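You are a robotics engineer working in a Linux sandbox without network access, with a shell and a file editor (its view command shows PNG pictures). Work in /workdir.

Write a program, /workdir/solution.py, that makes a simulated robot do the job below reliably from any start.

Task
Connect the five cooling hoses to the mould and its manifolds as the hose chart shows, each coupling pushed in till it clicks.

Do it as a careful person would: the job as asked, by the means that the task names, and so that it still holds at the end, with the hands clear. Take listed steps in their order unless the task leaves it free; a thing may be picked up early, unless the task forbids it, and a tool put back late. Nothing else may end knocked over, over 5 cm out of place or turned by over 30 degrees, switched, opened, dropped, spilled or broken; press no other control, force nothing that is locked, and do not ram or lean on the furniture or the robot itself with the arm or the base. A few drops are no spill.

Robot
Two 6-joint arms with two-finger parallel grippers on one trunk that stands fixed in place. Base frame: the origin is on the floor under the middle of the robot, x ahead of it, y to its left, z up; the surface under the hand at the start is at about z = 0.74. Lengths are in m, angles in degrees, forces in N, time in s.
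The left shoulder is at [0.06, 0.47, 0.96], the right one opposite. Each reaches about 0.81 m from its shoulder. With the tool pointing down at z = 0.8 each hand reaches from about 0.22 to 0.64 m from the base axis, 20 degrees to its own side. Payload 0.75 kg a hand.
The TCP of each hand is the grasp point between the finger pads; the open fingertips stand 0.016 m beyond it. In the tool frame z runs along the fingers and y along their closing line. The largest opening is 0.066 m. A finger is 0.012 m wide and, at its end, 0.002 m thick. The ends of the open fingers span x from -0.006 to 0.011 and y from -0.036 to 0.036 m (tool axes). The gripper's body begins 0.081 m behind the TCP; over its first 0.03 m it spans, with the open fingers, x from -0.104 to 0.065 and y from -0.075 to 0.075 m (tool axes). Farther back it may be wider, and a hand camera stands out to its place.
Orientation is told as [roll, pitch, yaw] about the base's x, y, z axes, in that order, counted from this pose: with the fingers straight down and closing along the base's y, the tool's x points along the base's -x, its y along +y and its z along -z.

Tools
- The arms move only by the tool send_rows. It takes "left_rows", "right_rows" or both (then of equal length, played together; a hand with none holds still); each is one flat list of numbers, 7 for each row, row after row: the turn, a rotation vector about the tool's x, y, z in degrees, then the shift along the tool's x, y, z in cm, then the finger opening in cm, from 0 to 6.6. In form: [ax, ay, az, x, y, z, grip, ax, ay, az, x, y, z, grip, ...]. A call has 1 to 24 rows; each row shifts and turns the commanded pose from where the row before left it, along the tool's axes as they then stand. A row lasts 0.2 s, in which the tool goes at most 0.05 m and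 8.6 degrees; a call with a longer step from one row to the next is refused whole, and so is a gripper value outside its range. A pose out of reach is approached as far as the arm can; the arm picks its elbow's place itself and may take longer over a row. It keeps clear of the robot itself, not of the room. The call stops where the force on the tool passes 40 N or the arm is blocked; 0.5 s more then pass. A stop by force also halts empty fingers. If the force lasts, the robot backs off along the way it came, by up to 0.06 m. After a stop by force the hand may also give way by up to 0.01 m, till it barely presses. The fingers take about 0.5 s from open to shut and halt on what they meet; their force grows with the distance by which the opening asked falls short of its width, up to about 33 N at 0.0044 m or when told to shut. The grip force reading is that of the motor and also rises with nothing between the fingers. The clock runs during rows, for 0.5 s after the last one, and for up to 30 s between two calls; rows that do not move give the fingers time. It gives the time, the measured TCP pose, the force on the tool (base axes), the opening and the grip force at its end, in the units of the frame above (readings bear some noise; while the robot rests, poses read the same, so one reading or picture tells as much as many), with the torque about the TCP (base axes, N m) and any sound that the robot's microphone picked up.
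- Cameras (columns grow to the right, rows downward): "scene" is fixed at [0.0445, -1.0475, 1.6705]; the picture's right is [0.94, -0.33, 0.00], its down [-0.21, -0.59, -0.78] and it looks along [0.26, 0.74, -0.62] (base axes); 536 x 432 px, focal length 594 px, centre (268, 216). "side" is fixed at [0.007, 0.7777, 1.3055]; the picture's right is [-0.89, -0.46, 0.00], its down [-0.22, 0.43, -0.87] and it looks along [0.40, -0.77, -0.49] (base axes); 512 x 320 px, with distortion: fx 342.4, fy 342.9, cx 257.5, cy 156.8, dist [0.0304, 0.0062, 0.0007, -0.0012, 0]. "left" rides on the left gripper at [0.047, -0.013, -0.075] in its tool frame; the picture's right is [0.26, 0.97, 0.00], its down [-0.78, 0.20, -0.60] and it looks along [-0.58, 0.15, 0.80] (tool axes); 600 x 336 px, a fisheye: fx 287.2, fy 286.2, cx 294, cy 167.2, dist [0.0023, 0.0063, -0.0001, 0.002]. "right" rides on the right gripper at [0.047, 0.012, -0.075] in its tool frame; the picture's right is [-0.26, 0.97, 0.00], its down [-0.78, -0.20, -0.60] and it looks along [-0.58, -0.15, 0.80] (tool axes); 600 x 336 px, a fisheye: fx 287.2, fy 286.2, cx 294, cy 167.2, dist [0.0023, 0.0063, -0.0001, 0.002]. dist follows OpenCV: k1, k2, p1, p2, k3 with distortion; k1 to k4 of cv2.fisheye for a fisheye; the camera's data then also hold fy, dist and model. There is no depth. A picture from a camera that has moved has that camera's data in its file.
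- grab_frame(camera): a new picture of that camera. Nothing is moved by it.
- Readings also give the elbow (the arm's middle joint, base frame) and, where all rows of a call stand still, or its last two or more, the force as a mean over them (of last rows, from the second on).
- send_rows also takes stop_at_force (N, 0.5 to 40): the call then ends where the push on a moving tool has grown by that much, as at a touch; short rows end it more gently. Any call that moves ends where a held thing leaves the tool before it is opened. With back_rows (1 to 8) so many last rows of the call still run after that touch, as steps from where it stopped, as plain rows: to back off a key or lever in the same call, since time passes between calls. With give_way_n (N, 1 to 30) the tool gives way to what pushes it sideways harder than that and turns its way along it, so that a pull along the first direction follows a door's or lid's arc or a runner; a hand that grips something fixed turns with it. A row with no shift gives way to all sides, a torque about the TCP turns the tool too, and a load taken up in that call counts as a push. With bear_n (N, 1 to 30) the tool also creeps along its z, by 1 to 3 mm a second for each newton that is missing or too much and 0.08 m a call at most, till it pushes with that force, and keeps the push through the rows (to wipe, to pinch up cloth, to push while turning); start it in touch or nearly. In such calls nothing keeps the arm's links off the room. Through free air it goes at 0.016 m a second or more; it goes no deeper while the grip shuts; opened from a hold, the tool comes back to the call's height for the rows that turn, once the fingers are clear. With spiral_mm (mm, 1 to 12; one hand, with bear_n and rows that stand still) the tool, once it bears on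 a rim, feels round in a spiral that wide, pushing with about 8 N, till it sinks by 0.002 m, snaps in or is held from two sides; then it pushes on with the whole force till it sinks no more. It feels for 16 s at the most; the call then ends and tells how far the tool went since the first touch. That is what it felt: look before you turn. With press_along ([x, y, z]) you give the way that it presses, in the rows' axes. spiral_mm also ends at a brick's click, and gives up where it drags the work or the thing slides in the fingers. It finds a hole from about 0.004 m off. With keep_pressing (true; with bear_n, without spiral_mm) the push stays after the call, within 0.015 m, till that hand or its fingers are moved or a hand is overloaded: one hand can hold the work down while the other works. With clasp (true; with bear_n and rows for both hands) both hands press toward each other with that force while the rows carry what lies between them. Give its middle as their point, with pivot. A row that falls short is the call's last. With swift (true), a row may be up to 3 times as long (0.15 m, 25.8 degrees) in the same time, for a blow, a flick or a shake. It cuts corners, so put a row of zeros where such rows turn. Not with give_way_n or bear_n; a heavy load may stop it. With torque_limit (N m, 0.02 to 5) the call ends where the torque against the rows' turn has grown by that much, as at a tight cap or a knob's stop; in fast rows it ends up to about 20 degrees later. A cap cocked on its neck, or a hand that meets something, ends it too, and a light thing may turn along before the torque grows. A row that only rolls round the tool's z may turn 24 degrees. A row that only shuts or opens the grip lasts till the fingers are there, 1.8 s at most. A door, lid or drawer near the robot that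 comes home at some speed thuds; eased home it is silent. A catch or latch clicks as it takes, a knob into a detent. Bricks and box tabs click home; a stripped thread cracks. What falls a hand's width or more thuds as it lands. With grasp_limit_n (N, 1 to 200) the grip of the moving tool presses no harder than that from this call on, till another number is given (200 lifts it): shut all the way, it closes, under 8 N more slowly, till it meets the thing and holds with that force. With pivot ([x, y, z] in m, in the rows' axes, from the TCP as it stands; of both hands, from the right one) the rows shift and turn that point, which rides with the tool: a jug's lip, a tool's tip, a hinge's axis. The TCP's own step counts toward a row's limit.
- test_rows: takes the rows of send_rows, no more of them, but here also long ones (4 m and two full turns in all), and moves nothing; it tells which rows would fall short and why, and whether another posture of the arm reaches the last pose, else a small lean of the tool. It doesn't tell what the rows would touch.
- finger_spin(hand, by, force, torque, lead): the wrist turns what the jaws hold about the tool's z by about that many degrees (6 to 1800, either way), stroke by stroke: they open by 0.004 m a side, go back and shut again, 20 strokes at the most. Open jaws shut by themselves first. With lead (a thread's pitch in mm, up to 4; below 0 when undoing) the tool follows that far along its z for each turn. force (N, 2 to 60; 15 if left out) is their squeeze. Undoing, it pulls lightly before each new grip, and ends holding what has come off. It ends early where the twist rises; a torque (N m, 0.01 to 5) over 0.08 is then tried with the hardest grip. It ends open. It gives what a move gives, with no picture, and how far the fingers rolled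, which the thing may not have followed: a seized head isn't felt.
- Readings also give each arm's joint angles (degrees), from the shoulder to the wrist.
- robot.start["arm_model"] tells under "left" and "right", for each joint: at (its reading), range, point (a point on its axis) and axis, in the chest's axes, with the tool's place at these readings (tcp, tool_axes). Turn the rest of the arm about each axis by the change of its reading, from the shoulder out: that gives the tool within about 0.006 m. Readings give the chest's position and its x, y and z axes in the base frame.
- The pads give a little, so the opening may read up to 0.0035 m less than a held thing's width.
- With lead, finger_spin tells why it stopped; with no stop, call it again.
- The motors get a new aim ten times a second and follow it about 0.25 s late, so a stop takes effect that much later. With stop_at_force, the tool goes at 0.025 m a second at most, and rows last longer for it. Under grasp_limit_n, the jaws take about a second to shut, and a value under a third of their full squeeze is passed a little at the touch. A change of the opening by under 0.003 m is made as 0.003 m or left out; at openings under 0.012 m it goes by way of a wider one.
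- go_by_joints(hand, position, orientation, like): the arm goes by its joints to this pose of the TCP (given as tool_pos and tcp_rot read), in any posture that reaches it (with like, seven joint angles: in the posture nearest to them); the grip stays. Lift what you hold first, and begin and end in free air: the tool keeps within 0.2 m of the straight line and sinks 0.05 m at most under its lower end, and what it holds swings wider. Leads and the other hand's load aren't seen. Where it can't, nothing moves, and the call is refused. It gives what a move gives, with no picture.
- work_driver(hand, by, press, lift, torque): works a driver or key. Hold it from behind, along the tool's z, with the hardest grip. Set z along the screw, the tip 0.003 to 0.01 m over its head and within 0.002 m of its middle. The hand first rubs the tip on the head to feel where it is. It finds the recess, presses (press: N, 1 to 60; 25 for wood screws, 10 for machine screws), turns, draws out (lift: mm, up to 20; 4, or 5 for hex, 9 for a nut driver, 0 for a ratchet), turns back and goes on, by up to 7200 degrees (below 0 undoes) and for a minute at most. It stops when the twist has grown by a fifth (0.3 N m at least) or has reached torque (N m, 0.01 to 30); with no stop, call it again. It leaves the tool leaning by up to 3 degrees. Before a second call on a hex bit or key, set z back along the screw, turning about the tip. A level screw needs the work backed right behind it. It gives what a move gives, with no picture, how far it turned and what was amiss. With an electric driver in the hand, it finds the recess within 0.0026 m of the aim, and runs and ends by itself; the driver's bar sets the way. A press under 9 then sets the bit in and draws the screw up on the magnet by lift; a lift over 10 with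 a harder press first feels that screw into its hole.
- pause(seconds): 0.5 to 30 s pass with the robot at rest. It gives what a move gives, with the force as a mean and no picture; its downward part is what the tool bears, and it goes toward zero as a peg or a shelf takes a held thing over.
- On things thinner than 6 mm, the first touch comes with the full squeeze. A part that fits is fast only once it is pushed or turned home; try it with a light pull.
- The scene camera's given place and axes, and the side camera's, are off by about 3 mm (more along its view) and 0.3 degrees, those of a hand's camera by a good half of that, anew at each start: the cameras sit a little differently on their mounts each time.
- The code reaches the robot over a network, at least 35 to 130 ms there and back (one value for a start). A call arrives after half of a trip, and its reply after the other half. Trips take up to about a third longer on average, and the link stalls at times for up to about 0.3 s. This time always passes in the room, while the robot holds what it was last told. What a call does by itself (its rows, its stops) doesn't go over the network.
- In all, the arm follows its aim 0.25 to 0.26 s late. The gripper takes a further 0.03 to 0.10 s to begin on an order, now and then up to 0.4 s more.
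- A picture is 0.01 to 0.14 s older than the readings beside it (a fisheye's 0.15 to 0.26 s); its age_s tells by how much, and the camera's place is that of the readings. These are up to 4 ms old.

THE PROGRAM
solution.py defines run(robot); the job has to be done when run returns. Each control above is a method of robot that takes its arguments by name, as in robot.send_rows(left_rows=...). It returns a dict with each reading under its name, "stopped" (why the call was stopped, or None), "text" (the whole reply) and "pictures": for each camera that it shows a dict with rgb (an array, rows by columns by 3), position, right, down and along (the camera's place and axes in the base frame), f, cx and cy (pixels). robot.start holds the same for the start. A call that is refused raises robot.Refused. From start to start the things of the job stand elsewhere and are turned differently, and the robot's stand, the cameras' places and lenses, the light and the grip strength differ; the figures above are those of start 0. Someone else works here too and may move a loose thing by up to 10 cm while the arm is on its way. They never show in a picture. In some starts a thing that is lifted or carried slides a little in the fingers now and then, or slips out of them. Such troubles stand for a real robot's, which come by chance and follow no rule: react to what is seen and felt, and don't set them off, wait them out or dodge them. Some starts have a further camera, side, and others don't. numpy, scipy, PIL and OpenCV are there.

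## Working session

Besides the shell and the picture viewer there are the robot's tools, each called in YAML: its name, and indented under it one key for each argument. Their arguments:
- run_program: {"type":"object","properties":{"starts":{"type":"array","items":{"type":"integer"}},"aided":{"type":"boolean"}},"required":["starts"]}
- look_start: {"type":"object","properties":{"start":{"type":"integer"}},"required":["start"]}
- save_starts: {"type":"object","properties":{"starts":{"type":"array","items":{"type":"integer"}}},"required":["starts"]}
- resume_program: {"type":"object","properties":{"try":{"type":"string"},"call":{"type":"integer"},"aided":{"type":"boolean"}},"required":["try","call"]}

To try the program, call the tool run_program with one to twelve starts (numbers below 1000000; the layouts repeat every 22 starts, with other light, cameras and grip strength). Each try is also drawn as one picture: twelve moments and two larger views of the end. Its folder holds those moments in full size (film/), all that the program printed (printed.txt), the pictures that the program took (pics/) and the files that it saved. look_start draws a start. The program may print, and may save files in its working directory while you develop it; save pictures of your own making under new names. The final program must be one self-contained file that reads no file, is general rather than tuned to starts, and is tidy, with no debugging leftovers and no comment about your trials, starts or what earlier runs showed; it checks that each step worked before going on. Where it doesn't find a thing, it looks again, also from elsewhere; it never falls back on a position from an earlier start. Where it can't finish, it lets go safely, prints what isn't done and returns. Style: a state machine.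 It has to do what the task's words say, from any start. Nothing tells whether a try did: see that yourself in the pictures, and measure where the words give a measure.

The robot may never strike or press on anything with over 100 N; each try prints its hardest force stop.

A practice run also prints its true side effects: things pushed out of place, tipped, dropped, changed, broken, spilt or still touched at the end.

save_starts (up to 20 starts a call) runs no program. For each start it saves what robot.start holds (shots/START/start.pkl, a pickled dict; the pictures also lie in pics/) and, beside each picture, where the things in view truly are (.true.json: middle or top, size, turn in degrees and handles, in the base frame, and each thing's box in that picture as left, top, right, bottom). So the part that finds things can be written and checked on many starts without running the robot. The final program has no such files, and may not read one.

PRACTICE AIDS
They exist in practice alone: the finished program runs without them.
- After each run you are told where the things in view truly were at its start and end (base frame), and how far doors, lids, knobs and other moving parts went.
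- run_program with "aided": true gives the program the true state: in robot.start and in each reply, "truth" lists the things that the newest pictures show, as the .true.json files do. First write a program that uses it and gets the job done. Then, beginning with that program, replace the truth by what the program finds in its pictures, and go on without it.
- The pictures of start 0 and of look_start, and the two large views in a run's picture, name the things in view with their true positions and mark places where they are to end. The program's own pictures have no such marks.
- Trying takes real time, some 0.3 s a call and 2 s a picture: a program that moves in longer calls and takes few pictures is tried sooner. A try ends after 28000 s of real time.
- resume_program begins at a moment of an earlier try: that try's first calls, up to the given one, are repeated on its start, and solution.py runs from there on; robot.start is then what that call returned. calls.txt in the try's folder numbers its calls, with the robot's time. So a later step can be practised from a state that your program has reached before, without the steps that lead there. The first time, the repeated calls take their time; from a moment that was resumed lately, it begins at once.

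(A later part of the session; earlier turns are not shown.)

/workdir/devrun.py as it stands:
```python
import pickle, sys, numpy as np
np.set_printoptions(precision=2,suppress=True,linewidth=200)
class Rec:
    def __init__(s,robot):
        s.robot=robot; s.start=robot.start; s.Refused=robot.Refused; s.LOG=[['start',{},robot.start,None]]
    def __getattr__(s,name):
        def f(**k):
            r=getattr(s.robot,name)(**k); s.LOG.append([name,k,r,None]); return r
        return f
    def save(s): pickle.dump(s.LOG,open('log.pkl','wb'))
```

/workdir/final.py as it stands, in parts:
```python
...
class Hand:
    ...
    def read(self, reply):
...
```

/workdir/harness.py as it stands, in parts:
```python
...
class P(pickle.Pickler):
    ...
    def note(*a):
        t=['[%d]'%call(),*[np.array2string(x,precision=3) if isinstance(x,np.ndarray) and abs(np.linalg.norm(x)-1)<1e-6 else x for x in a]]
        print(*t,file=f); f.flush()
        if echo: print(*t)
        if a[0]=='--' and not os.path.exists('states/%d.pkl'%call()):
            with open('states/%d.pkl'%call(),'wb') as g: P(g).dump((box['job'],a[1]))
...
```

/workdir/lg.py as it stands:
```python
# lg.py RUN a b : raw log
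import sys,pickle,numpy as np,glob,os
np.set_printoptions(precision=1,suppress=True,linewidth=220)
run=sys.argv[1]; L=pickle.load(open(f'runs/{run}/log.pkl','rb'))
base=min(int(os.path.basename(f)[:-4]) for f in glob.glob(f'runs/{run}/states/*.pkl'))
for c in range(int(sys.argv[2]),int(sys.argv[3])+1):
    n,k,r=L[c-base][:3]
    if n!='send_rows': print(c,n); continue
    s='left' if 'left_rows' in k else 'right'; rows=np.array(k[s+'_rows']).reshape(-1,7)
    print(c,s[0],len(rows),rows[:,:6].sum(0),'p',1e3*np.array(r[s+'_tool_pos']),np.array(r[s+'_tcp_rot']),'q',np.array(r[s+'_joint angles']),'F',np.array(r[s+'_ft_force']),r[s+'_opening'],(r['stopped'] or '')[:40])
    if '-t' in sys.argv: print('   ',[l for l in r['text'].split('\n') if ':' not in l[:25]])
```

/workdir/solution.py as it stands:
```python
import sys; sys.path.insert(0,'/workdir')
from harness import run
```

```bash
cd /workdir && cat src/d_arm.py src/e_coupling.py
```

```text
# ---------------------------------------------------------------- an arm's geometry and its errors

TABLE_HEIGHT = 0.74
JOINTS = [0, 1, 3, 4, 5, 6]


class Chain:
    """The arm's kinematics as the robot tells them, in the base frame."""

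    def __init__(self, start, side):
        model = start["arm_model"][side]
        chest = Pose(orthonormal(np.array(start["chest axes"]).T), start["chest position"])
        self.at = np.radians(np.array(model["at"])[JOINTS])
        self.points = chest(np.array(model["point"])[JOINTS])
        self.axes = unit(np.array(model["axis"])[JOINTS]) @ chest.R.T
        self.tool = chest @ Pose(orthonormal(np.array(model["tool_axes"]).T), model["tcp"])

    def links(self, q):
        """The tool's pose, and each joint's axis and point."""
        R, p, axes, points = np.eye(3), np.zeros(3), np.empty((6, 3)), np.empty((6, 3))
        for k in range(6):
            axes[k], points[k] = R @ self.axes[k], R @ self.points[k] + p
            R = R @ rotation(self.axes[k] * (q[k] - self.at[k]))
            p = points[k] - R @ self.points[k]
        return Pose(R, p) @ self.tool, axes, points

    def pose(self, q):
        return self.links(q)[0]

    def solve(self, target, q):
        """Joint angles near q that put the tool at the target, or None."""
        for _ in range(25):
            pose, axes, points = self.links(q)
            miss = target.minus(pose)
            if np.abs(miss).max() < 2e-6:
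                return q
            jacobian = np.concatenate([np.cross(axes, pose.p - points), axes], 1).T
            step = np.linalg.solve(jacobian.T @ jacobian + 1e-7 * np.eye(6), jacobian.T @ miss)
            q = q + step * min(1.0, 0.5 / np.abs(step).max())
        return None

    def weight_moments(self, q):
        """Roughly the moments of the arm's weight on its joints."""
        pose, axes, points = self.links(q)
        masses = ((points[2], 0.7, 2), (points[4], 0.6, 3), ((points[4] + pose.p) / 2, 0.9, 6))
        return sum(np.cross(place - points, -9.8 * mass * Z) * axes * (np.arange(6) < carriers)[:, None]
                   for place, mass, carriers in masses).sum(1)


class Calibration:
    """A Kalman filter for where an arm truly is in the mould's frame, fed by its camera's views of the mould.

    State: the base's shift and turn, the joints' offsets, their give under weight, the camera's seat on the hand,
    and a further offset of each joint that holds only near the present posture.
    """

    BASE, OFFSET, GIVE, SEAT, LOCAL = (slice(k, k + 6) for k in range(0, 30, 6))
    LOCAL_SPREAD = np.radians([0.08, 0.1, 0.15, 0.25, 0.25, 0.25])
    LOCAL_RANGE = math.radians(35)

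    def __init__(self, chain, mould, mount, doubt):
        self.chain, self.base, self.mount = chain, mould.inverse(), mount
        self.state = np.zeros(30)
        self.covariance = np.diag(np.r_[doubt, doubt, 0.005, 0.003, 0.003, 4 * doubt,
                                        np.radians([1.2, 1.2, 1.5, 3, 2.5, 4.5]),
                                        np.radians([0.01, 0.1, 0.3, 0.5, 0.7, 0.01]),
                                        [0.002] * 3, [0.004] * 3, self.LOCAL_SPREAD] ** 2)
        self.posture = None

    def errors(self, q, state):
        return state[self.OFFSET] + state[self.GIVE] * (self.chain.weight_moments(q) - [0, 8, 4, 0, 0, 0]) + state[self.LOCAL]

    def camera(self, q, state=None):
        state = self.state if state is None else state
        return self.base.plus(state[self.BASE]) @ self.chain.pose(q + self.errors(q, state)) @ self.mount.plus(state[self.SEAT])

    def tool(self, q):
        return self.camera(q) @ self.mount.inverse()

    def joints_for(self, tool, q):
        """The joint readings near q at which the tool truly has this pose, or None."""
        hand = self.base.plus(self.state[self.BASE]).inverse() @ tool @ self.mount @ self.mount.plus(self.state[self.SEAT]).inverse()
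        true = self.chain.solve(hand, q + self.errors(q, self.state))
        return None if true is None else true - self.errors(true - self.state[self.OFFSET], self.state)

    def moved_to(self, q):
        if self.posture is not None:
            keep = np.ones(30)
            keep[self.LOCAL] = math.exp(-np.linalg.norm(q - self.posture) / self.LOCAL_RANGE - 0.01)
            self.state = self.state * keep
            self.covariance = self.covariance * np.outer(keep, keep)
            self.covariance[self.LOCAL, self.LOCAL] += np.diag((1 - keep[self.LOCAL] ** 2) * self.LOCAL_SPREAD ** 2)
        self.posture = q

    def slope(self, q):
        pose = self.camera(q)
        return np.stack([self.camera(q, self.state + 1e-5 * step).minus(pose) / 1e-5 for step in np.eye(30)], 1)

    def locate(self, view, q):
        """Gives the view its true pose: from the mould where it shows well enough, else from the joints. Tells which."""
        expected, slope = self.camera(q), self.slope(q)
        spread = slope @ self.covariance @ slope.T + np.diag([2e-4] * 3 + [1e-3] * 3) ** 2
        view.pose = expected
        pixels = view.focal[0] * math.sqrt(np.trace(spread[3:, 3:]) + np.trace(spread[:3, :3]) / 0.2 ** 2)
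        if pixels > 12:
            view.pose = MOULD.search(view, spread, 2.5, 6000)
        view.agree = 0
        for attempt in range(2):
            information, agree, share = MOULD.fit(view, expected, 2 * spread, (5, 4, 3, 2, 2))
            if agree >= 30 and share > 0.45:
                break
            view.pose = expected
            if attempt == 1:
                return False
            view.pose = MOULD.search(view, 2 * spread, 2.0, 1500)
        prior = np.linalg.inv(2 * spread)
        noise = np.linalg.inv(information + 1e-3 * prior)
        seen = noise @ (information + prior) @ view.pose.minus(expected)
        noise = noise + np.diag([1e-4] * 3 + [5e-4] * 3) ** 2
        total = np.linalg.inv(slope @ self.covariance @ slope.T + noise)
        view.surprise = seen @ total @ seen
        gain = self.covariance @ slope.T @ total
        self.state = self.state + gain @ seen
        self.covariance = self.covariance - gain @ slope @ self.covariance
        self.covariance = (self.covariance + self.covariance.T) / 2
        view.agree, view.share = agree, share
        return True
# ---------------------------------------------------------------- couplings
# Places along a coupling's axis count from its middle toward its nose.

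TAIL, SLEEVE_END, COLLAR_START, COLLAR_END, NOSE_TIP = -0.026, -0.0158, 0.0043, 0.012, 0.0269
SLEEVE_RADIUS, COLLAR_RADIUS, NOSE_RADIUS, FERRULE_RADIUS, HOSE_RADIUS = 0.0077, 0.0078, 0.00416, 0.0055, 0.0042
NOSE_ROUNDING, LYING_HEIGHT, HOME_DEPTH = 0.0035, 0.008, 0.015
COLOURS = ("blue", "black", "red")
COLOUR_STEP = {"blue": (BLUE, -1), "black": (LIGHT, 1), "red": (RED, -1)}
SIGHT = 0.45
LOOSE = np.diag([0.004, 0.004, 0.003, 0.12, 0.12, 0.08]) ** 2
HELD = np.diag([0.002, 0.0003, 0.002, 0.04, 0.015, 0.04]) ** 2


class Coupling:
    """A coupling's colour, middle and axis."""

    def __init__(self, colour, middle, axis, port=None):
        self.colour, self.middle, self.axis, self.port = colour, np.asarray(middle, float), unit(axis), port

    def at(self, place):
        return self.middle + np.multiply.outer(place, self.axis)

    def moved(self, pose):
        return Coupling(self.colour, pose(self.middle), pose.R @ self.axis)

    def plus(self, twist):
        return Coupling(self.colour, self.middle + twist[:3], self.axis + twist[3:])

    def outline(self, eye):
        """Edge points as seen from the eye: points, tangents, outward directions, and the colour step at each."""
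        step, brass = COLOUR_STEP[self.colour], (YELLOW, -1)
        close = np.linalg.norm(eye - self.middle) < 0.125
        steel = (LIGHT, 1) if close else step
        sight = eye - self.middle
        lengthwise = sight @ self.axis
        front = sight - lengthwise * self.axis
        distance, front = np.linalg.norm(front), unit(front)
        flank = np.cross(self.axis, front)
        rows = []

        def sides(places, radius, kind):
            sine = min(radius / distance, 0.9)
            for place, sign in itertools.product(places, (1, -1)):
                outward = sine * front + sign * math.sqrt(1 - sine ** 2) * flank
                rows.append((*self.at(place) + radius * outward, *self.axis, *outward, *kind))

        def ring(place, radius, angles, way, kind):
            for angle in np.radians(angles):
                radial, tangent = math.cos(angle) * front + math.sin(angle) * flank, math.cos(angle) * flank - math.sin(angle) * front
                rows.append((*self.at(place) + radius * radial, *tangent, *way * self.axis, *kind))

        sides(np.linspace(-0.014, 0.003, 7), SLEEVE_RADIUS, step)
        sides((0.0065, 0.0085, 0.0105), COLLAR_RADIUS, brass)
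        shaded = COLLAR_END + 0.0064 * max(0, (COLLAR_END - lengthwise) / distance)
        sides([place for place in (0.015, 0.017, 0.019, 0.021, 0.0225) if place > shaded], NOSE_RADIUS, brass)
        ring(COLLAR_START, SLEEVE_RADIUS, range(-60, 61, 15), 1, step if self.colour == "red" else (YELLOW, 1))
        if lengthwise < SLEEVE_END:
            ring(SLEEVE_END, FERRULE_RADIUS, range(-60, 61, 15 if close else 20), 1, (steel[0], -steel[1]))
            ring(COLLAR_END, COLLAR_RADIUS, (-70, -55, 55, 70), 1, brass)
        else:
            ring(SLEEVE_END, SLEEVE_RADIUS, range(-60, 61, 20), -1, step)
        ring(TAIL, HOSE_RADIUS if lengthwise < TAIL else FERRULE_RADIUS, range(-45, 46, 15 if close else 30), 1, steel)
        centre = self.at(NOSE_TIP - NOSE_ROUNDING)
        toward = unit(eye - centre)
        ahead = unit(self.axis - (self.axis @ toward) * toward)
        for angle in np.radians(range(-60, 61, 20)):
            outward = math.cos(angle) * ahead + math.sin(angle) * flank
            rim = (NOSE_RADIUS - NOSE_ROUNDING) * unit(outward - (outward @ self.axis) * self.axis)
            rows.append((*centre + rim + NOSE_ROUNDING * outward, *np.cross(toward, outward), *outward, *brass))
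        rows = np.array(rows)
        return rows[:, :3], rows[:, 3:6], rows[:, 6:9], rows[:, 9].astype(int), rows[:, 10]

    def fitted(self, views, spread, reaches=(6, 4, 3, 2, 2)):
        """The coupling drawn onto its edges in the views, with the count and share of the edges that agree."""
        prior, twist = np.linalg.inv(spread), np.zeros(6)
        for reach in reaches:
            now, slopes, misses, tried = self.plus(twist), [np.zeros((0, 6))], [np.zeros(0)], 0
            for view in views:
                points, tangents, outward, channel, sign = now.outline(view.pose.p)
                pixels, normals = view.normals(points, tangents, outward)
                use = view.shows(pixels)
                found, spots = view.edges(pixels, normals, channel, sign, reach, least=2.5)
                found &= use
                tried += use.sum()
                slope = view.slopes(points, normals)
                turning = np.cross(np.cross(points - now.middle, slope), now.axis)
                slopes.append(np.c_[slope, turning][found])
                misses.append(((pixels - spots) * normals).sum(1)[found])
            slope, miss, change = np.concatenate(slopes), np.concatenate(misses), np.zeros(6)
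            for _ in range(4):
                left = miss + slope @ change
                weight = 1 / (1 + (left / (0.3 * reach)) ** 2) ** 2 / (0.3 * reach) ** 2
                information = slope.T @ (slope * weight[:, None]) + prior
                change -= np.linalg.solve(information, slope.T @ (weight * left) + prior @ (twist + change))
            twist = twist + change
        result = self.plus(twist)
        result.agree = int((np.abs(miss + slope @ change) < 0.8).sum())
        result.share, result.spread = result.agree / max(tried, 1), np.linalg.inv(information)
        return result


def found_in_grip(view, expected):
    """The coupling between the fingers, how well its edges match, and whether it has slid; that takes a clearly better match."""
    fields, across = view.gradients(1.0, 2), np.cross(expected.axis, Y)
    shifts = combinations_of(np.arange(-0.014, 0.0141, 0.0007), np.arange(-0.005, 0.0051, 0.0007)) @ np.array([expected.axis, across])

    def match(coupling, shifts=np.zeros((1, 3))):
        points, tangents, outward, channel, sign = coupling.outline(view.pose.p)
        normals = view.normals(points, tangents, outward)[1] * sign[:, None]
        u, v = np.moveaxis(view.project(points + shifts[:, None]), -1, 0)
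        scores = sum(ndimage.map_coordinates(fields[..., k], [np.broadcast_to(channel, u.shape), v, u], order=1) @ normals[:, k] for k in (0, 1))
        return coupling.plus(np.r_[shifts[scores.argmax()], 0, 0, 0]), scores.max()

    rough = sorted((match(expected.plus(np.r_[0, 0, 0, tilt * across]), shifts) for tilt in np.arange(-0.6, 0.61, 0.04)), key=lambda m: -m[1])
    slid = max((match(guess.fitted([view], HELD / 4, (3, 2, 2))) for guess, _ in rough[:4]), key=lambda m: m[1])
    unmoved = match(expected.fitted([view], HELD))
    return (*slid, True) if slid[1] > max(1.12 * unmoved[1] + 0.5, 13.5) else (*unmoved, False)


def likeness(view, middles, axes):
    """How much the picture looks like a coupling of each colour at each of many poses (0 to 1), and the share in sight."""
    sight = view.pose.p - middles
    front = unit(sight - (sight * axes).sum(1)[:, None] * axes)
    flank = np.cross(axes, front)

    def patch(places, radius, across):
        points = np.array([middles + place * axes + aside * flank + math.sqrt(max(radius ** 2 - aside ** 2, 0)) * front
                           for place in places for aside in across])
        pixels = view.project(points)
        shown = view.shows(pixels, 1)
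        return lambda layer, unseen: np.where(shown, view.sample(layer, pixels), unseen).mean(0), shown.mean(0)

    collar, collar_shown = patch((0.0068, 0.0102), SLEEVE_RADIUS, (-0.0058, 0, 0.0058))
    nose, nose_shown = patch((0.016, 0.020, 0.0235), NOSE_RADIUS, (-0.002, 0.002))
    around, _ = patch((0.023, 0.028), 0, (-0.0075, 0.0075))
    ahead, _ = patch((0.034,), 0, (0,))
    sleeve, sleeve_shown = patch((-0.0135, -0.008, -0.003, 0.002), SLEEVE_RADIUS, (-0.0055, 0, 0.0055))
    ferrule, _ = patch((-0.0215,), FERRULE_RADIUS, (-0.002, 0.002))
    beside, _ = patch((-0.010, 0.0), 0, (-0.0112, 0.0112))
    brass, blue, red = (view.shades[name] for name in ("brass", "blue", "red"))
    coloured = np.maximum(np.maximum(blue, red), brass)
    shared = 0.3 * collar(brass, 0.6) + 0.15 * nose(brass, 0.6) - 0.2 * around(brass, 0.1) - 0.05 * ahead(brass, 0.1) + \
        0.1 * (1 - ferrule(coloured, 0.3))
    lit = collar(view.smooth[..., 0], MAT_LEVEL) + 10
    black = np.clip((0.62 - sleeve(view.channels[LIGHT], 0.3 * MAT_LEVEL) / lit) / 0.25, 0, 1) * (1 - sleeve(coloured, 0.3))
    scores = [shared + 0.45 * sleeve(blue, 0.6) - 0.1 * beside(blue, 0.1), shared + 0.42 * black,
              shared + 0.45 * sleeve(red, 0.6) - 0.1 * beside(red, 0.1)]
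    return np.array(scores), (collar_shown + nose_shown + 2 * sleeve_shown) / 4


def joint_likeness(views, middles, axes):
    """The likeness for each colour over all views that show the poses, the nearer counting more; and how many show them."""
    total, weights, count = 0.5 * 0.1, 0.1, 0.0
    for view in views:
        distance = np.linalg.norm(middles.mean(0) - view.pose.p)
        if distance < SIGHT and view.shows(view.project(middles)).any() and not behind_mould(view.pose.p, middles.mean(0)):
            scores, shown = likeness(view, middles, axes)
            weight = (shown * 0.3 / max(distance, 0.2)) ** 2
            total, weights, count = total + weight * scores, weights + weight, count + shown
    return total / weights * np.ones((3, len(middles))), count * np.ones(len(middles))


def brass_spots(view):
    """Pixels in the middle of the patches of brass that are big enough for a coupling's collar and nose."""
    brass = cv2.morphologyEx(((view.shades["brass"] > 0.5) & ~view.hidden).astype(np.uint8), cv2.MORPH_OPEN, disc(1))
    count, labels, stats, centres = cv2.connectedComponentsWithStats(brass)
    for label in range(1, count):
        distance = np.linalg.norm(view.on_level(centres[label], LYING_HEIGHT) - view.pose.p)
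        area = stats[label, cv2.CC_STAT_AREA] * (distance / view.focal[0]) ** 2
        if distance < SIGHT and area > 45e-6:
            pixels = np.argwhere(labels == label)[:, ::-1].astype(np.float32)
            cv2.setRNGSeed(0)
            parts = int(min(area / 330e-6 + 1, 4))
            for spot in cv2.kmeans(pixels, parts, None, (cv2.TERM_CRITERIA_MAX_ITER, 10, 0), 2, cv2.KMEANS_PP_CENTERS)[2]:
                yield distance, view, spot


def coupling_round(views, point, tilts):
    """The coupling that best explains brass at this point, or None."""
    yaw, tilt, place, aside = (g.ravel() for g in np.meshgrid(
        np.radians(np.arange(0, 360, 9)), np.radians(tilts), np.arange(0.006, 0.021, 0.0028), (-0.002, 0, 0.002)))
    axes = np.stack([np.cos(yaw) * np.cos(tilt), np.sin(yaw) * np.cos(tilt), np.sin(tilt)], 1)
    middles = point - place[:, None] * axes - aside[:, None] * unit(np.cross(Z, axes))
    scores, _ = joint_likeness(views, middles, axes)
    colour, best = np.unravel_index(scores.argmax(), scores.shape)
    if scores[colour, best] < 0.52:
        return None
    near = [view for view in views if np.linalg.norm(point - view.pose.p) < SIGHT and not behind_mould(view.pose.p, point)]
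    fit = Coupling(COLOURS[colour], middles[best], axes[best]).fitted(near, LOOSE, (3.5, 3, 3, 2, 2))
    scores, count = joint_likeness(views, fit.middle[None], fit.axis[None])
    fit.colour, fit.score, fit.seen = COLOURS[scores.argmax()], float(scores.max()), float(count[0])
    return fit if fit.score > 0.6 and fit.agree >= 14 and fit.seen > 0.6 else None


def raised_brass(views, view, spot):
    """The point on the spot's ray at which the other views agree best that there is brass, or None."""
    points = np.array([view.on_level(spot, height) for height in np.arange(0.012, 0.08, 0.002)])
    votes, voters = np.zeros(len(points)), np.full(len(points), 0.3)
    for other in views:
        if other is not view and np.linalg.norm(points[0] - other.pose.p) < SIGHT:
            pixels = other.project(points)
            shown = other.shows(pixels)
            votes, voters = votes + shown * other.sample(other.shades["brass"], pixels), voters + shown
    agreement = ndimage.gaussian_filter1d(votes / voters, 1.5)
    return points[agreement.argmax()] if agreement.max() > 0.4 else None


def coupling_in(port, colour, depth=HOME_DEPTH):
    return Coupling(colour, port_mouth(port) + (depth - NOSE_TIP) * X, X, port)


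def seated_depth(views, port):
    """How deep a coupling of the port's colour sits in it, or None if the views show none there."""
    colour, depths = PORT_COLOUR[port], np.arange(0.002, 0.0171, 0.0015)
    middles = np.array([coupling_in(port, colour, depth).middle for depth in depths])
    scores = joint_likeness(views, middles, np.tile(X, (len(depths), 1)))[0][COLOURS.index(colour)]
    near = [view for view in views if np.linalg.norm(port_mouth(port) - view.pose.p) < 0.75 * SIGHT] or views
    fit = coupling_in(port, colour, depths[scores.argmax()]).fitted(near, np.diag([0.004, 0.0005, 0.0005, 0.02, 0.02, 0.02]) ** 2, (4, 3, 2, 2))
    note("  seat", port, "%.2f %.1f %d" % (scores.max(), 1e3 * (fit.at(NOSE_TIP)[0] - PORT_FACE), fit.agree))  #DBG
    return fit.at(NOSE_TIP)[0] - PORT_FACE if scores.max() > 0.56 else None


def likeliest(view, coupling, twists):
    """The coupling changed by that one of the twists with which it best matches the view."""
    scores = likeness(view, coupling.middle + twists[:, :3], unit(coupling.axis + twists[:, 3:]))[0]
    return coupling.plus(twists[scores[COLOURS.index(coupling.colour)].argmax()])


def loose_couplings(views, plugged=()):
    """The couplings that the views show, but for the plugged ones; the surest first."""
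    ports = np.array([port_mouth(port) + depth * X for port in PORT_Y for depth in (0, 0.005)])
    known, found = np.concatenate([ports, *(c.at(np.array([0.008, 0.016])) for c in plugged)]), []
    for _, view, spot in sorted(itertools.chain(*map(brass_spots, views)), key=lambda entry: entry[0]):
        ray, lying = view.rays(spot), view.on_level(spot, LYING_HEIGHT)
        sure = [c.at(np.array([0.008, 0.014, 0.02])) for c in found if c.score > 0.75]
        if np.linalg.norm(np.cross(np.concatenate([known, *sure]) - view.pose.p, ray), axis=1).min() < 0.0075:
            continue
        options = [] if behind_mould(view.pose.p, lying) else [coupling_round(views, lying, (0,))]
        if not any(c and c.score > 0.78 for c in options):
            raised = raised_brass(views, view, spot)
            if raised is not None and not behind_mould(view.pose.p, raised):
                options.append(coupling_round(views, raised, (-30, -15, 0, 15, 30)))
        found += sorted(filter(None, options), key=lambda c: -c.score)[:1]
    kept = list(plugged)
    for coupling in sorted(found, key=lambda c: -c.score - 0.02 * min(c.seen, 3)):
        if all(np.linalg.norm(coupling.at(0.008) - other.at(0.008)) > 0.011 for other in kept):
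            kept.append(coupling)
    return kept[len(plugged):]
```

```bash
cd /workdir && cat src/f_hose.py src/g_hand.py
```

```text
# ---------------------------------------------------------------- hoses

HOSE_LENGTH = 0.371
TRACE_STEP = HOSE_LENGTH / 36


def hose_maps(view):
    """For each colour, how much each pixel looks like the middle of such a hose; one that hides it counts half."""
    if not hasattr(view, "hoses"):
        light = view.channels[LIGHT]
        ground = cv2.morphologyEx(light, cv2.MORPH_CLOSE, disc(11)) + 5
        blue, red, brass = (view.shades[name] for name in ("blue", "red", "brass"))
        black = np.clip((0.68 - light / ground) / 0.2, 0, 1) * (1 - np.maximum(np.maximum(blue, red), brass))
        cover = 0.5 * np.max([blue, black, red, brass], 0)
        view.hoses = {colour: cv2.GaussianBlur(np.maximum(own, cover), (0, 0), 2.2)
                      for colour, own in zip(COLOURS, (blue, black, red))}
    return view.hoses


def hose_evidence(views, colour, points):
    total, weights = 0.15 * 0.5, 0.15
    for view in views:
        distance = np.linalg.norm(points - view.pose.p, axis=1)
        if distance.min() < SIGHT:
            pixels = view.project(points)
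            weight = view.shows(pixels) * (distance < SIGHT) * (0.3 / np.maximum(distance, 0.2)) ** 2
            total, weights = total + weight * view.sample(hose_maps(view)[colour], pixels), weights + weight
    return total / weights * np.ones(len(points))


def half_hoses(views, coupling, width=400):
    """A beam search from the coupling's tail to the middle of its hose. Gives the best paths and their scores."""
    turns, lifts = (np.radians(g.ravel()) for g in np.meshgrid((-20, -13, -8, -4, 0, 4, 8, 13, 20), (-7, 0, 7)))
    paths, scores, bends = coupling.at(TAIL)[None, None], np.zeros(1), np.zeros(1)
    headings = np.array([[math.atan2(-coupling.axis[1], -coupling.axis[0]), math.asin(-coupling.axis[2])]])
    for _ in range(round(HOSE_LENGTH / 2 / TRACE_STEP)):
        parent, choice = np.divmod(np.arange(len(paths) * len(turns)), len(turns))
        yaw, slope = headings[parent, 0] + turns[choice], headings[parent, 1] + lifts[choice]
        ends = paths[parent, -1]
        slope = np.clip(slope, np.arcsin(np.clip((HOSE_RADIUS - ends[:, 2]) / TRACE_STEP, -0.8, 0.8)), 0.9)
        ends = ends + TRACE_STEP * np.stack([np.cos(yaw) * np.cos(slope), np.sin(yaw) * np.cos(slope), np.sin(slope)], 1)
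        cost = 1.5 * turns[choice] ** 2 + 3 * (turns[choice] - bends[parent]) ** 2 + 4 * (slope - headings[parent, 1]) ** 2 + ends[:, 2]
        new = scores[parent] + hose_evidence(views, coupling.colour, ends) - cost
        order = np.argsort(-new)
        cells = np.floor(np.c_[ends / (0.003, 0.003, 0.005), yaw / 0.12, slope / 0.2][order]) @ (1e3 ** np.arange(5))
        keep = order[np.sort(np.unique(cells, return_index=True)[1])[:width]]
        paths = np.concatenate([paths[parent[keep]], ends[keep, None]], 1)
        scores, bends, headings = new[keep], turns[choice[keep]], np.c_[yaw, slope][keep]
    return paths, scores


class Hose:
    """Two couplings and the best path between their tails."""

    def __init__(self, ends, halves):
        (first, first_scores), (second, second_scores) = halves
        out, back = unit(first[:, -1] - first[:, -2])[:, None], unit(second[:, -1] - second[:, -2])[None]
        gap = second[None, :, -1] - first[:, None, -1]
        along = (gap * unit(out - back)).sum(-1)
        mismatch = (along / 0.012) ** 2 + ((gap ** 2).sum(-1) - along ** 2) / 0.005 ** 2 + ((out + back) ** 2).sum(-1) / 0.35 ** 2
        scores = first_scores[:, None] + second_scores[None] - np.minimum(mismatch, 12 + np.sqrt(mismatch) / 5)
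        a, b = np.unravel_index(scores.argmax(), scores.shape)
        self.ends, self.colour, self.score = ends, ends[0].colour, scores[a, b]
        self.path = np.concatenate([first[a], second[b, -2::-1]])

    def path_from(self, end):
        return self.path if end is self.ends[0] else self.path[::-1]

    def turning(self, end):
        """How far the hose turns to the left on its way from this end; a U turns left from its left end."""
        steps = np.diff(self.path_from(end), axis=0)
        headings = np.unwrap(np.arctan2(steps[:, 1], steps[:, 0]))
        return headings[-1] - headings[0]

    def mate_of(self, end):
        return self.ends[end is self.ends[0]]


def may_join(a, b, couplings):
    """Whether a hose between these two couplings would not go against the chart."""
    ports = [coupling.port for coupling in couplings]
    return all(one.port is None or PARTNER[one.port] == other.port or other.port is None and PARTNER[one.port] not in ports
               for one, other in ((a, b), (b, a)))


def trace_hoses(views, couplings, count):
    """The hoses between couplings of one colour, of which there are so many; and by how much they beat the next best choice."""
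    halves = [half_hoses(views, coupling) for coupling in couplings]
    hoses = [Hose((a, b), (first, second)) for (a, first), (b, second) in itertools.combinations(zip(couplings, halves), 2)
             if may_join(a, b, couplings)]
    if len(couplings) < 2 * count:
        hoses, count = [hose for hose in hoses if hose.score > 19 or all(end.port for end in hose.ends)], 1
    ranked = [(-1e3, ())]
    for chosen in itertools.combinations(hoses, count):
        ends = {end for hose in chosen for end in hose.ends}
        if len(ends) == 2 * count:
            shared = sum((np.linalg.norm(a.path[:, None] - b.path, axis=-1).min(1) < 0.006).sum() for a, b in itertools.combinations(chosen, 2))
            ranked.append((sum(hose.score for hose in chosen) + sum(50 if end.port else 20 * end.score for end in ends) - 0.3 * shared, chosen))
    ranked.sort(key=lambda entry: -entry[0])
    return list(ranked[0][1]), ranked[0][0] - ranked[:2][-1][0]
# ---------------------------------------------------------------- moving a hand

JOINT_RANGE = np.radians([(-170, -90, 24, -150, 12, -170), (170, 67, 160, 150, 122, 170)])
WIDE_OPEN = 0.066


class Trouble(Exception):
    """A step did not work out; the job goes on from a safe state."""


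def between(a, b, share):
    return a.plus(share * b.minus(a))


class Hand:
    """One arm with its gripper and camera. All poses are true poses in the mould's frame.

    A joint starts to turn only when its command leads it by its friction's play, so every move is sent with that lead.
    """

    PLAY = np.radians([0.13, 0.77, 0.40, 0.13, 0.21, 0.15])
    SAG = np.radians([0.0, -0.38, 0.15, 0.0, 0.0, 0.0])
    STIFFNESS = np.array([62.0, 300.0, 277.0, 70.0, 200.0, 50.0])

    def __init__(self, robot, side):
        self.robot, self.side = robot, side
        self.chain = Chain(robot.start, side)
        self.read(robot.start)
        self.play = -self.SAG
        self.grip = WIDE_OPEN
        self.calibration = None
        self.white = None

    def read(self, reply):
        side = self.side
        self.reported = Pose(tool_axes(*reply[side + "_tcp_rot"]), reply[side + "_tool_pos"])
        angles = np.radians(np.array(reply[side + "_joint angles"])[JOINTS])
        solved = self.chain.solve(self.reported, angles)
        self.q = angles if solved is None or np.abs(solved - angles).max() > 0.02 else solved
        self.opening, self.heard = reply[side + "_opening"], str(reply.get("heard") or "")
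        self.text = reply.get("text", "")  #DBG
        self.force = np.array(reply.get(side + "_mean force", reply[side + "_ft_force"]))

    @property
    def pose(self):
        return self.calibration.tool(self.q)

    def look(self):
        """Takes a picture, and corrects the hand's pose by it."""
        view = View(self.robot.grab_frame(camera=self.side)["pictures"][self.side], self.side, self.opening, self.white)
        self.calibration.moved_to(self.q)
        view.located = self.calibration.locate(view, self.q)
        return view

    def joints_at(self, pose):
        """The joint angles of the arm's usual posture at this pose, or None."""
        place = self.calibration.base.inverse() @ pose
        toward = place.p - self.chain.points[0]
        swing = -math.atan2(toward[1], toward[0])
        turn = math.remainder(swing + math.atan2(-place.R[1, 0], -place.R[0, 0]), math.tau)
        return self.calibration.joints_for(pose, np.array([swing, 0.5, 1.3, 0, 1.2, turn]))

    def ease_of(self, *poses):
        """How far, in degrees, the joints stay from their limits at these poses; below zero one is out of reach."""
        return min(-1.0 if q is None else math.degrees(min((q - JOINT_RANGE[0]).min(), (JOINT_RANGE[1] - q).min()))
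                   for q in map(self.joints_at, poses))

    def reaching(self, place, q):
        """The joint angles q with the shoulder's and the elbow's changed so that the TCP is at this place."""
        q = q.copy()
        for _ in range(4):
            tool, axes, points = self.chain.links(q)
            slope = self.calibration.base.R @ np.cross(axes[:3], tool.p - points[:3]).T
            miss = place - self.calibration.tool(q).p
            q[:3] += np.clip(np.linalg.solve(slope.T @ slope + 1e-5 * np.eye(3), slope.T @ miss), -0.3, 0.3)
        return np.clip(q, *JOINT_RANGE)

    def way_through(self, targets, pace):
        """Joint angles for each row: the TCP goes straight from target to target, gently at both ends, and the wrist turns evenly."""
        postures = [self.joints_at(target) for target in targets]
        if any(q is None for q in postures) or self.ease_of(targets[-1]) < 0:
            raise Trouble("a pose is out of the %s arm's reach" % self.side)
        corners = np.c_[[pose.p for pose in (self.pose, *targets)], np.clip([self.q, *postures], *JOINT_RANGE)]
        gaps = np.diff(corners, axis=0)
        lengths = np.maximum(np.linalg.norm(gaps[:, :3], axis=1), np.abs(gaps[:, 6:]).max(1) / 4) / pace
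        marks = np.cumsum([0, *lengths + 1e-6])
        speeds = [0.5, 0.25, 0.1]
        while sum(speeds) < marks[-1]:
            speeds.insert(min(1, len(speeds) - 3), 1.0 if len(speeds) > 3 else 0.5)
        steps = np.array([np.interp(np.cumsum(speeds) / sum(speeds) * marks[-1], marks, column) for column in corners.T]).T
        return [self.reaching(step[:3], step[3:]) for step in steps]

    def go(self, *targets, grip=None, pace=0.032):
        """Moves through the targets; an early stop is a Trouble."""
        self.grip = self.grip if grip is None else grip
        q, play, aims = self.q, self.play, []
        for goal in self.way_through(targets, pace):
            q, play = goal, np.clip(play + 12 * (goal - q), -self.PLAY, self.PLAY)
            aims.append(goal + play)
        stopped = self.command(aims)
        self.play = np.clip(self.play, -self.PLAY, self.PLAY)
        if stopped:
            raise Trouble("the %s hand was %s" % (self.side, stopped))

    def creep(self, point, goal, way):
        """Takes a point that rides with the hand on to the goal along the way, steering it only gently."""
        gap = goal - point
        forward = max(gap @ way, 0.001)
        aside = 0.6 * (gap - (gap @ way) * way)
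        shift = forward * way + aside * min(1.0, 0.6 * forward / (np.linalg.norm(aside) + 1e-9))
        count = max(2, math.ceil(forward / 0.005))
        before, play = self.q, self.play
        aim = self.chain.solve(self.chain.pose(before + self.SAG + play) @ Pose(np.eye(3), self.pose.R.T @ shift), before)
        stopped = self.send([np.r_[0, 0, 0, 100 * self.pose.R.T @ shift / count]] * count)
        self.play = np.zeros(6) if stopped or aim is None else aim - self.SAG - self.q
        return stopped

    def lead_for(self, force, point):
        """How far the joints' commands must lead them for the hand to push with this force at this point."""
        _, axes, points = self.chain.links(self.q)
        to_base = self.chain.pose(self.q) @ self.pose.inverse()
        return (np.cross(to_base(point) - points, to_base.R @ force) * axes).sum(1) / self.STIFFNESS

    def command(self, aims):
        """Sends the rows that take the joints' commands through the aims."""
        aim, rows, reached = self.chain.pose(self.q + self.SAG + self.play), [], []
        for goal in aims:
            last, aim = aim, self.chain.pose(goal + self.SAG)
            gap = aim.minus(last)
            count = int(max(np.linalg.norm(gap[:3]) / 0.048, np.linalg.norm(gap[3:]) / 0.145)) + 1
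            for k in range(count):
                axes = between(last, aim, k / count).R.T
                rows.append(np.r_[np.degrees(axes @ gap[3:]), 100 * axes @ gap[:3]] / count)
                reached.append(goal)
        for k in range(0, len(rows), 23):
            stopped = self.send(rows[k:k + 23] + [np.zeros(6)] * (k + 23 >= len(rows)))
            self.play = np.zeros(6) if stopped else reached[min(k + 22, len(rows) - 1)] - self.q
            if stopped:
                return stopped
        return None

    def send(self, rows):
        flat = [float(number) for row in rows for number in (*row, 100 * self.grip)]
        reply = self.robot.send_rows(**{self.side + "_rows": flat})
        self.read(reply)
        return reply["stopped"]

    def set_grip(self, grip):
        self.grip = grip
        return self.send([np.zeros(6)] * 3)

    def holds_coupling(self):
        return self.grip == 0 and 0.0115 < self.opening < 0.0175
```

```bash
cd /workdir && cat src/h_plan.py; cat harness.py
```

```text
# ---------------------------------------------------------------- choosing the next move

CHART = {"blue": (("A", "1"), ("B", "3")), "black": (("2", "5"),), "red": (("4", "C"), ("6", "D"))}
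PORT_COLOUR = {port: colour for colour, pairs in CHART.items() for pair in pairs for port in pair}
PARTNER = {a: b for pairs in CHART.values() for pair in pairs for a, b in (pair, pair[::-1])}
PINCH = np.array([0.0035, 0, 0.0115])


def frame_along(axis):
    across = unit(np.cross(Z, axis))
    return np.array([axis, across, np.cross(axis, across)]).T


class Grip:
    """A way to take a coupling: how far the tool leans back and aside (degrees), where it pinches, how wide it opens."""

    def __init__(self, lean=25, roll=0, place=-0.006, opening=0.034):
        self.lean, self.roll, self.place, self.opening = lean, roll, place, opening

    def pose(self, coupling):
        R = frame_along(coupling.axis) @ rotation(math.radians(self.roll) * X) @ tool_axes(0, -self.lean, 0)
        return Pose(R, coupling.at(self.place) - 0.001 * Z - R @ PINCH)

    def held(self, colour):
        coupling = Coupling(colour, np.zeros(3), X)
        return coupling.moved(self.pose(coupling).inverse())


def presenting(held, tip, roll, way=X):
    """The tool's pose that points the held coupling this way, with its tip at this place."""
    across = unit(Y - (Y @ held.axis) * held.axis)
    R = frame_along(way) @ rotation(math.radians(roll) * X) @ np.array([held.axis, across, np.cross(held.axis, across)])
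    return Pose(R, tip - R @ held.at(NOSE_TIP))


def finely(path, count=3):
    marks = np.linspace(0, len(path) - 1, count * (len(path) - 1) + 1)
    return np.stack([np.interp(marks, np.arange(len(path)), column) for column in path.T], 1)


def beads(points, radius):
    return np.c_[points, np.full(len(points), radius)]


def coupling_beads(coupling):
    return np.concatenate([beads(coupling.at(np.arange(-0.012, 0.01, 0.004)), SLEEVE_RADIUS),
                           beads(coupling.at(np.array([-0.024, -0.02, -0.016, 0.014, 0.018, 0.022])), FERRULE_RADIUS)])


def hindrance(grip, coupling, others):
    """How much other things, given as beads, are in the way of the grip; 1 or more may well spoil it."""
    others = others[np.linalg.norm(others[:, :2] - coupling.middle[:2], axis=1) < 0.09]
    if not len(others):
        return 0.0
    x, y, z = grip.pose(coupling).inverse()(others[:, :3]).T
    radius, behind = others[:, 3], np.maximum(FINGER_END - z, 0)
    beyond = np.maximum(z - FINGER_END, 0)
    off = np.maximum(np.maximum(FINGER_FRONT + 0.47 * -behind - x, x - FINGER_BACK - FINGER_BACK_EDGE[0] * behind), 0)
    past_tip = np.maximum(np.abs(y) - grip.opening / 2 - FINGER_THICKNESS, 0)
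    past_side = np.maximum(past_tip - 0.35 * behind, 0)
    caught = np.clip((radius + 0.003 - np.sqrt(off ** 2 + past_tip ** 2 + beyond ** 2)) / 0.005, 0, 1.5)
    pushed = np.clip((radius + 0.001 - np.sqrt(off ** 2 + past_side ** 2 + beyond ** 2)) / 0.012, 0, 2)
    return float(caught.max() + (pushed * np.where(radius > HOSE_RADIUS, 1.0, 0.3)).max())


def meets_mould(pose, opening):
    """Whether the fingers would touch the mould or a manifold, or the gripper's body these or what sticks out of their ports."""
    fingers = [(x, side * (opening / 2 + FINGER_THICKNESS + 0.42 * behind), FINGER_END - behind) for side in (1, -1)
               for behind in np.arange(0, 0.091, 0.015) for x in (FINGER_FRONT - 0.36 * behind, FINGER_BACK + 0.21 * behind)]
    body = combinations_of(np.linspace(-0.104, 0.065, 14), np.linspace(-0.075, 0.075, 11), [-0.081])

    def within(points, front, top):
        x, y, z = pose(points).T
        return bool(np.any((np.abs(y) < MANIFOLD_Y + MANIFOLD_HALF_WIDTH + 0.004) & (z < top + 0.005) & (x > front - 0.003)))

    return within(np.r_[fingers, body], 0, MOULD_TOP) or within(body, -0.048, PORT_HEIGHT + SLEEVE_RADIUS)


def hose_between(a, b):
    """Roughly the curve of a hose whose ends are these couplings."""
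    share = np.linspace(0, 1, 37)[:, None]
    for handle in np.arange(0.03, 0.3, 0.01):
        points = a.at(TAIL), a.at(TAIL - handle), b.at(TAIL - handle), b.at(TAIL)
        path = sum(weight * share ** k * (1 - share) ** (3 - k) * points[k] for k, weight in enumerate((1, 3, 3, 1)))
        if np.linalg.norm(np.diff(path, axis=0), axis=1).sum() > HOSE_LENGTH:
            break
    return finely(path)


def covering(path, coupling):
    """How much a hose along this path would be in the way of the coupling, from 0 to 1."""
    nearest = np.linalg.norm(path[:, None, :2] - coupling.at(np.array([-0.02, -0.006, 0.008]))[:, :2], axis=-1).min()
    return float(np.clip((0.036 - nearest) / 0.022, 0, 1))


def things_round(hoses, end):
    """Beads for all couplings and hoses, but for this coupling and the start of its hose."""
    return np.concatenate([coupling_beads(other) for hose in hoses for other in hose.ends if other is not end] +
                          [beads(finely(hose.path_from(end)[4:] if end in hose.ends else hose.path), HOSE_RADIUS) for hose in hoses])


class Move:
    """A hand takes a hose's end with a grip, bound for a port. With no roll for that port it only lays it down on the way."""

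    def __init__(self, cost, hose, end, port, hand, grip, roll):
        self.cost, self.hose, self.end, self.port, self.hand, self.grip, self.roll = cost, hose, end, port, hand, grip, roll


class Planner:
    """Chooses which loose coupling goes to which port next, by which hand and with which grip."""

    LEANS = (25, 17, 9, 31, 0)

    def __init__(self, hands):
        self.hands, self.approaches, self.setbacks = hands, {}, []

    def approach(self, hand, port, lean):
        """The cost of pushing into the port with this lean, and the best roll for it; far aside of its shoulder an arm is soft."""
        key = hand.side, port, lean
        if key not in self.approaches:
            held, sign, options = Grip(lean).held("blue"), -1 if hand.side == "left" else 1, [(np.inf, None)]
            lever = abs(hand.calibration.base.inverse()(port_mouth(port))[1] - hand.chain.points[0][1])
            for roll in (0, 8, 16, 24) if lever < 0.53 and lean > 0 else ():
                ease = hand.ease_of(*(presenting(held, port_mouth(port) + depth * X, sign * roll) for depth in (0.02, -0.04)))
                if ease > 6:
                    options.append((6 * max(0.0, lever - 0.38) + 0.02 * roll + 0.03 * max(0, 22 - ease), sign * roll))
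            self.approaches[key] = min(options)
        return self.approaches[key]

    def grips(self, hand, coupling, others):
        """For each lean that the hand can reach, the best grip and its cost."""
        sign = -1 if hand.side == "left" else 1
        for lean in self.LEANS:
            for roll in (0, 8 * sign):
                plain = Grip(lean, roll).pose(coupling)
                ease = hand.ease_of(plain, plain.shifted(0.07 * Z))
                if ease > 6:
                    options = [Grip(lean, roll, place, opening) for place in (-0.006, -0.010, -0.002) for opening in (0.034, 0.028, 0.0235)]
                    costs = {grip: 1.5 * hindrance(grip, coupling, others) + 30 * (0.034 - grip.opening) + 22 * abs(grip.place + 0.006)
                             for grip in options if not meets_mould(grip.pose(coupling), grip.opening)}
                    if costs:
                        grip = min(costs, key=costs.get)
                        yield costs[grip] + 0.02 * abs(lean - 22) + 0.03 * abs(roll) + 0.03 * max(0, 15 - ease), grip
                    break

    def ways(self, hose, end, ports, others):
        """The cheapest move of this end toward each of the ports."""
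        best = {}
        for hand in self.hands:
            for cost, grip in self.grips(hand, end, others):
                cost += sum(0.3 + 0.4 * (side == hand.side) + 0.3 * (lean == grip.lean)
                            for place, side, lean in self.setbacks if np.linalg.norm(place - end.middle) < 0.02)
                for port in ports:
                    further, roll = self.approach(hand, port, grip.lean)
                    move = Move(cost + (2.0 if roll is None else further), hose, end, port, hand, grip, roll)
                    best[port] = min(best.get(port, move), move, key=lambda m: m.cost)
        return best

    def spot_for(self, move, hoses):
        """A free place for the move's coupling from which it can be taken straight to its port, or None."""
        end, mate = move.end, move.hose.mate_of(move.end)
        rest = [hose for hose in hoses if hose is not move.hose]
        others = np.concatenate([coupling_beads(mate), *([things_round(rest, end)] if rest else [])])
        side, spots = 1 if move.hose.turning(end) > 0 else -1, []
        for x, y, yaw in itertools.product((-0.07, -0.1, -0.13), np.arange(-0.45, 0.451, 0.025), np.radians((0, 25, -25))):
            spot = Coupling(end.colour, (x, y, LYING_HEIGHT), rotation(yaw * Z) @ X)
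            span = spot.at(TAIL) - mate.at(TAIL)
            cost = hindrance(Grip(), spot, others) + 1.5 * sum(covering(hose.path, spot) for hose in rest) + 0.5 * abs(yaw)
            cost += 2 * np.linalg.norm(spot.middle - end.middle) + 15 * max(0.0, 0.07 - side * span[1])
            spots.append((cost + (40 if mate.port else 8) * max(0.0, np.linalg.norm(span) - 0.24), len(spots), spot))
        best = (np.inf, None)
        for cost, _, spot in sorted(spots)[:150]:
            pose = move.grip.pose(spot)
            if cost < best[0] and move.hand.ease_of(pose, pose.shifted(0.07 * Z)) > 6:
                onward = self.ways(move.hose, spot, [move.port], others).get(move.port)
                if onward and onward.roll is not None and cost + 0.5 * onward.cost < best[0]:
                    best = cost + 0.5 * onward.cost, spot
        return best[1]

    def moves(self, hoses, taken):
        """The possible next moves, in the order of their cost together with that of the best way on."""
        loose = [(hose, end) for hose in hoses for end in hose.ends if end.port is None]
        ways = [self.ways(hose, end, [port for port in PORT_Y if PORT_COLOUR[port] == end.colour and port not in taken], things_round(hoses, end))
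                for hose, end in loose]
        covers = {}

        def step_cost(placed, k, port):
            hose, end = loose[k]
            mate = hose.mate_of(end)
            other = mate.port or next((p for j, p in placed if loose[j][1] is mate), None)
            used = {*taken, *(p for _, p in placed)}
            if port in used or PORT_COLOUR[port] != end.colour or (PARTNER[port] != other if other else PARTNER[port] in used):
                return None
            if (k, port, other) not in covers:
                path = hose_between(coupling_in(port, end.colour), coupling_in(other, end.colour) if other else mate)
                covers[k, port, other] = [covering(path[:60] if c is mate else path, c) * (c is not end) for _, c in loose]
            done = {j for j, _ in placed}
            cost = 1.2 * sum(cover for j, cover in enumerate(covers[k, port, other]) if j not in done)
            cost += 6 * np.linalg.norm(port_mouth(port) - end.middle) ** 2
            if not other:
                left = PORT_Y[port] > PORT_Y[PARTNER[port]]
                cost += 2.5 * (left != (hose.turning(end) > 0))
                cost += 2.0 * np.clip(((mate.at(TAIL)[1] - PORT_Y[port]) * (1 if left else -1) + 0.07) / 0.14, 0, 2)
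                cost += 6 * max(0.0, np.linalg.norm(coupling_in(port, end.colour).at(TAIL) - mate.at(TAIL)) - 0.3)
                cost += 0.2 * sum(PORT_COLOUR[p] == end.colour and PARTNER[p] not in used for p in used)
            if placed:
                return cost + (0.3 * min(ways[k][port].cost, 2.5) if port in ways[k] else 2.0)
            return cost + ways[k][port].cost if port in ways[k] else None

        plans = [(0.0, ())]
        for _ in loose:
            longer = {}
            for total, placed in plans:
                for k, port in itertools.product(set(range(len(loose))) - {j for j, _ in placed}, PORT_Y):
                    cost = step_cost(placed, k, port)
                    if cost is not None:
                        plan = placed + ((k, port),)
                        key = plan[0], frozenset(plan)
                        longer[key] = min(longer.get(key, (np.inf,)), (total + cost, plan))
            plans = sorted(longer.values())[:600]
        if plans: note("plan %.2f" % plans[0][0], " ".join("%s(%.0f,%.0f)>%s" % (loose[k][1].colour[:3], *loose[k][1].middle[:2] * 1e3, p) for k, p in plans[0][1]))  #DBG
        return [ways[k][port] for k, port in dict.fromkeys(plan[0] for _, plan in plans if plan)]
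import sys,time,pickle,traceback,os,shutil,copy; sys.path.insert(0,'/workdir')
import numpy as np, cv2
import prog
from devrun import Rec
import rec
np.set_printoptions(precision=1,suppress=True,linewidth=200)
class P(pickle.Pickler):
    def persistent_id(s,o): return 'robot' if isinstance(o,Rec) else None
def restore(path,R):
    class U(pickle.Unpickler):
        def persistent_load(s,i): return R
    return U(open(path,'rb')).load()
def run(robot,resume=None,script=None,echo=False):
    """resume=(try,call)"""
    R=Rec(robot); f=open('notes.txt','w'); n=[0]; base=resume[1] if resume else 0; box={}
    call=lambda:base+len(R.LOG)-1
    os.makedirs('states',exist_ok=True)
    def note(*a):
        t=['[%d]'%call(),*[np.array2string(x,precision=3) if isinstance(x,np.ndarray) and abs(np.linalg.norm(x)-1)<1e-6 else x for x in a]]
        print(*t,file=f); f.flush()
        if echo: print(*t)
        if a[0]=='--' and not os.path.exists('states/%d.pkl'%call()):
            with open('states/%d.pkl'%call(),'wb') as g: P(g).dump((box['job'],a[1]))
    def snapshot(job,views,C):
        n[0]+=1; im=rec.draw(views,C,job.hoses,S=760); cv2.putText(im,'%d call %d'%(n[0],call()),(5,15),0,0.5,(0,255,0))
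        cv2.imwrite('survey%02d.png'%n[0],im[...,::-1])
        pickle.dump(dict(views=[(v.rgb,v.side,v.opening,v.focal,v.centre,v.dist,v.pose.R,v.pose.p,[h.white for h in job.hands if h.side==v.side][0]) for v in views],clicked=set(job.latched),
            hoses=[(h.colour,h.path,[(c.middle,c.axis,c.port) for c in h.ends]) for h in job.hoses]),open('survey%02d.pkl'%n[0],'wb'))
    prog.note,prog.snapshot=note,snapshot
    def pr(*a):
        note('PRINT',*a)
        if not echo: print('[%d]'%call(),*[str(x)[:110] for x in a])
    prog.print=pr
    t=time.time()
    try:
        if resume:
            job,state=restore('/workdir/runs/%s/states/%d.pkl'%resume,R)
            for k,v in vars(prog.Job.__new__(prog.Job)).items(): job.__dict__.setdefault(k,v)
            box['job']=job
            if script: script(job)
            else: job.resume_at=state; job.run()
        else:
            job=box['job']=prog.Job(R); job.run()
    except Exception: note(traceback.format_exc()); print(traceback.format_exc()[-600:])
    finally:
        if not isinstance(robot,Fake): R.save()
        print('real %.0f s'%(time.time()-t))
class Fake:
    class Refused(Exception): pass
    def __init__(s,path): s.L=pickle.load(open(path,'rb')); s.start=s.L[0][2]; s.i=0
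    def __getattr__(s,name):
        def f(**k):
            s.i+=1; assert s.L[s.i][0]==name,(s.i,name); return s.L[s.i][2]
        return f
if __name__=='__main__':
    os.chdir('runs/'+sys.argv[1]); run(Fake('log.pkl'))
```

```bash
cd /workdir && cp solution.py stub.py && cp final.py solution.py && python3 -c "
import ast,builtins
src=open('solution.py').read(); t=ast.parse(src); print('ok', 'note(' in src, 'snapshot' in src)
import solution"; python3 lg.py 020_start45 0 2000 | grep -i stopped | cut -c1-260
```

```text
ok False False
384 l 3 [0.  0.  0.  0.6 0.  1.4] p [485.2 296.8 775.1] [  3.1 -17.5   3. ] q [ 27.1  31.4   0.  105.7 -22.4  31.2  48.5] F [-5.9  2.8  7. ] 0.0269 stopped in row 3 (left hand): the force 
385 l 4 [ 0.   0.   0.   0.7 -0.   1.7] p [485.7 296.8 774.8] [  3.2 -18.1   2.3] q [ 27.1  31.3   0.  106.2 -23.4  30.3  48.9] F [-5.4  2.9  6.6] 0.0269 stopped in row 4 (left hand): the force 
470 l 4 [0.  0.  0.  0.7 0.1 1.6] p [479.7 293.3 785.9] [  5.3 -25.8   1.8] q [ 30.6  28.5   0.  111.6 -42.9  27.1  70.2] F [-6.   2.3  6.5] 0.0328 stopped in row 4 (left hand): the force 
471 l 5 [0.  0.  0.  1.  0.1 2.2] p [480.2 293.3 785.6] [  5.4 -26.9   1.3] q [ 30.8  28.5   0.  112.3 -46.3  26.2  73.2] F [-6.4  4.   7.1] 0.0328 stopped in row 5 (left hand): the force 
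472 l 6 [0.  0.  0.  1.3 0.1 2.5] p [480.6 293.5 785.4] [  5.5 -28.1   0.8] q [ 31.   28.5   0.  113.  -50.1  25.4  76.7] F [-7.5  4.6  7.9] 0.0328 stopped in row 6 (left hand): the force Traceback (most recent call last):
  File "/workdir/lg.py", line 7, in <module>
    n,k,r=L[c-base][:3]
          ~^^^^^^^^
IndexError: list index out of range
```

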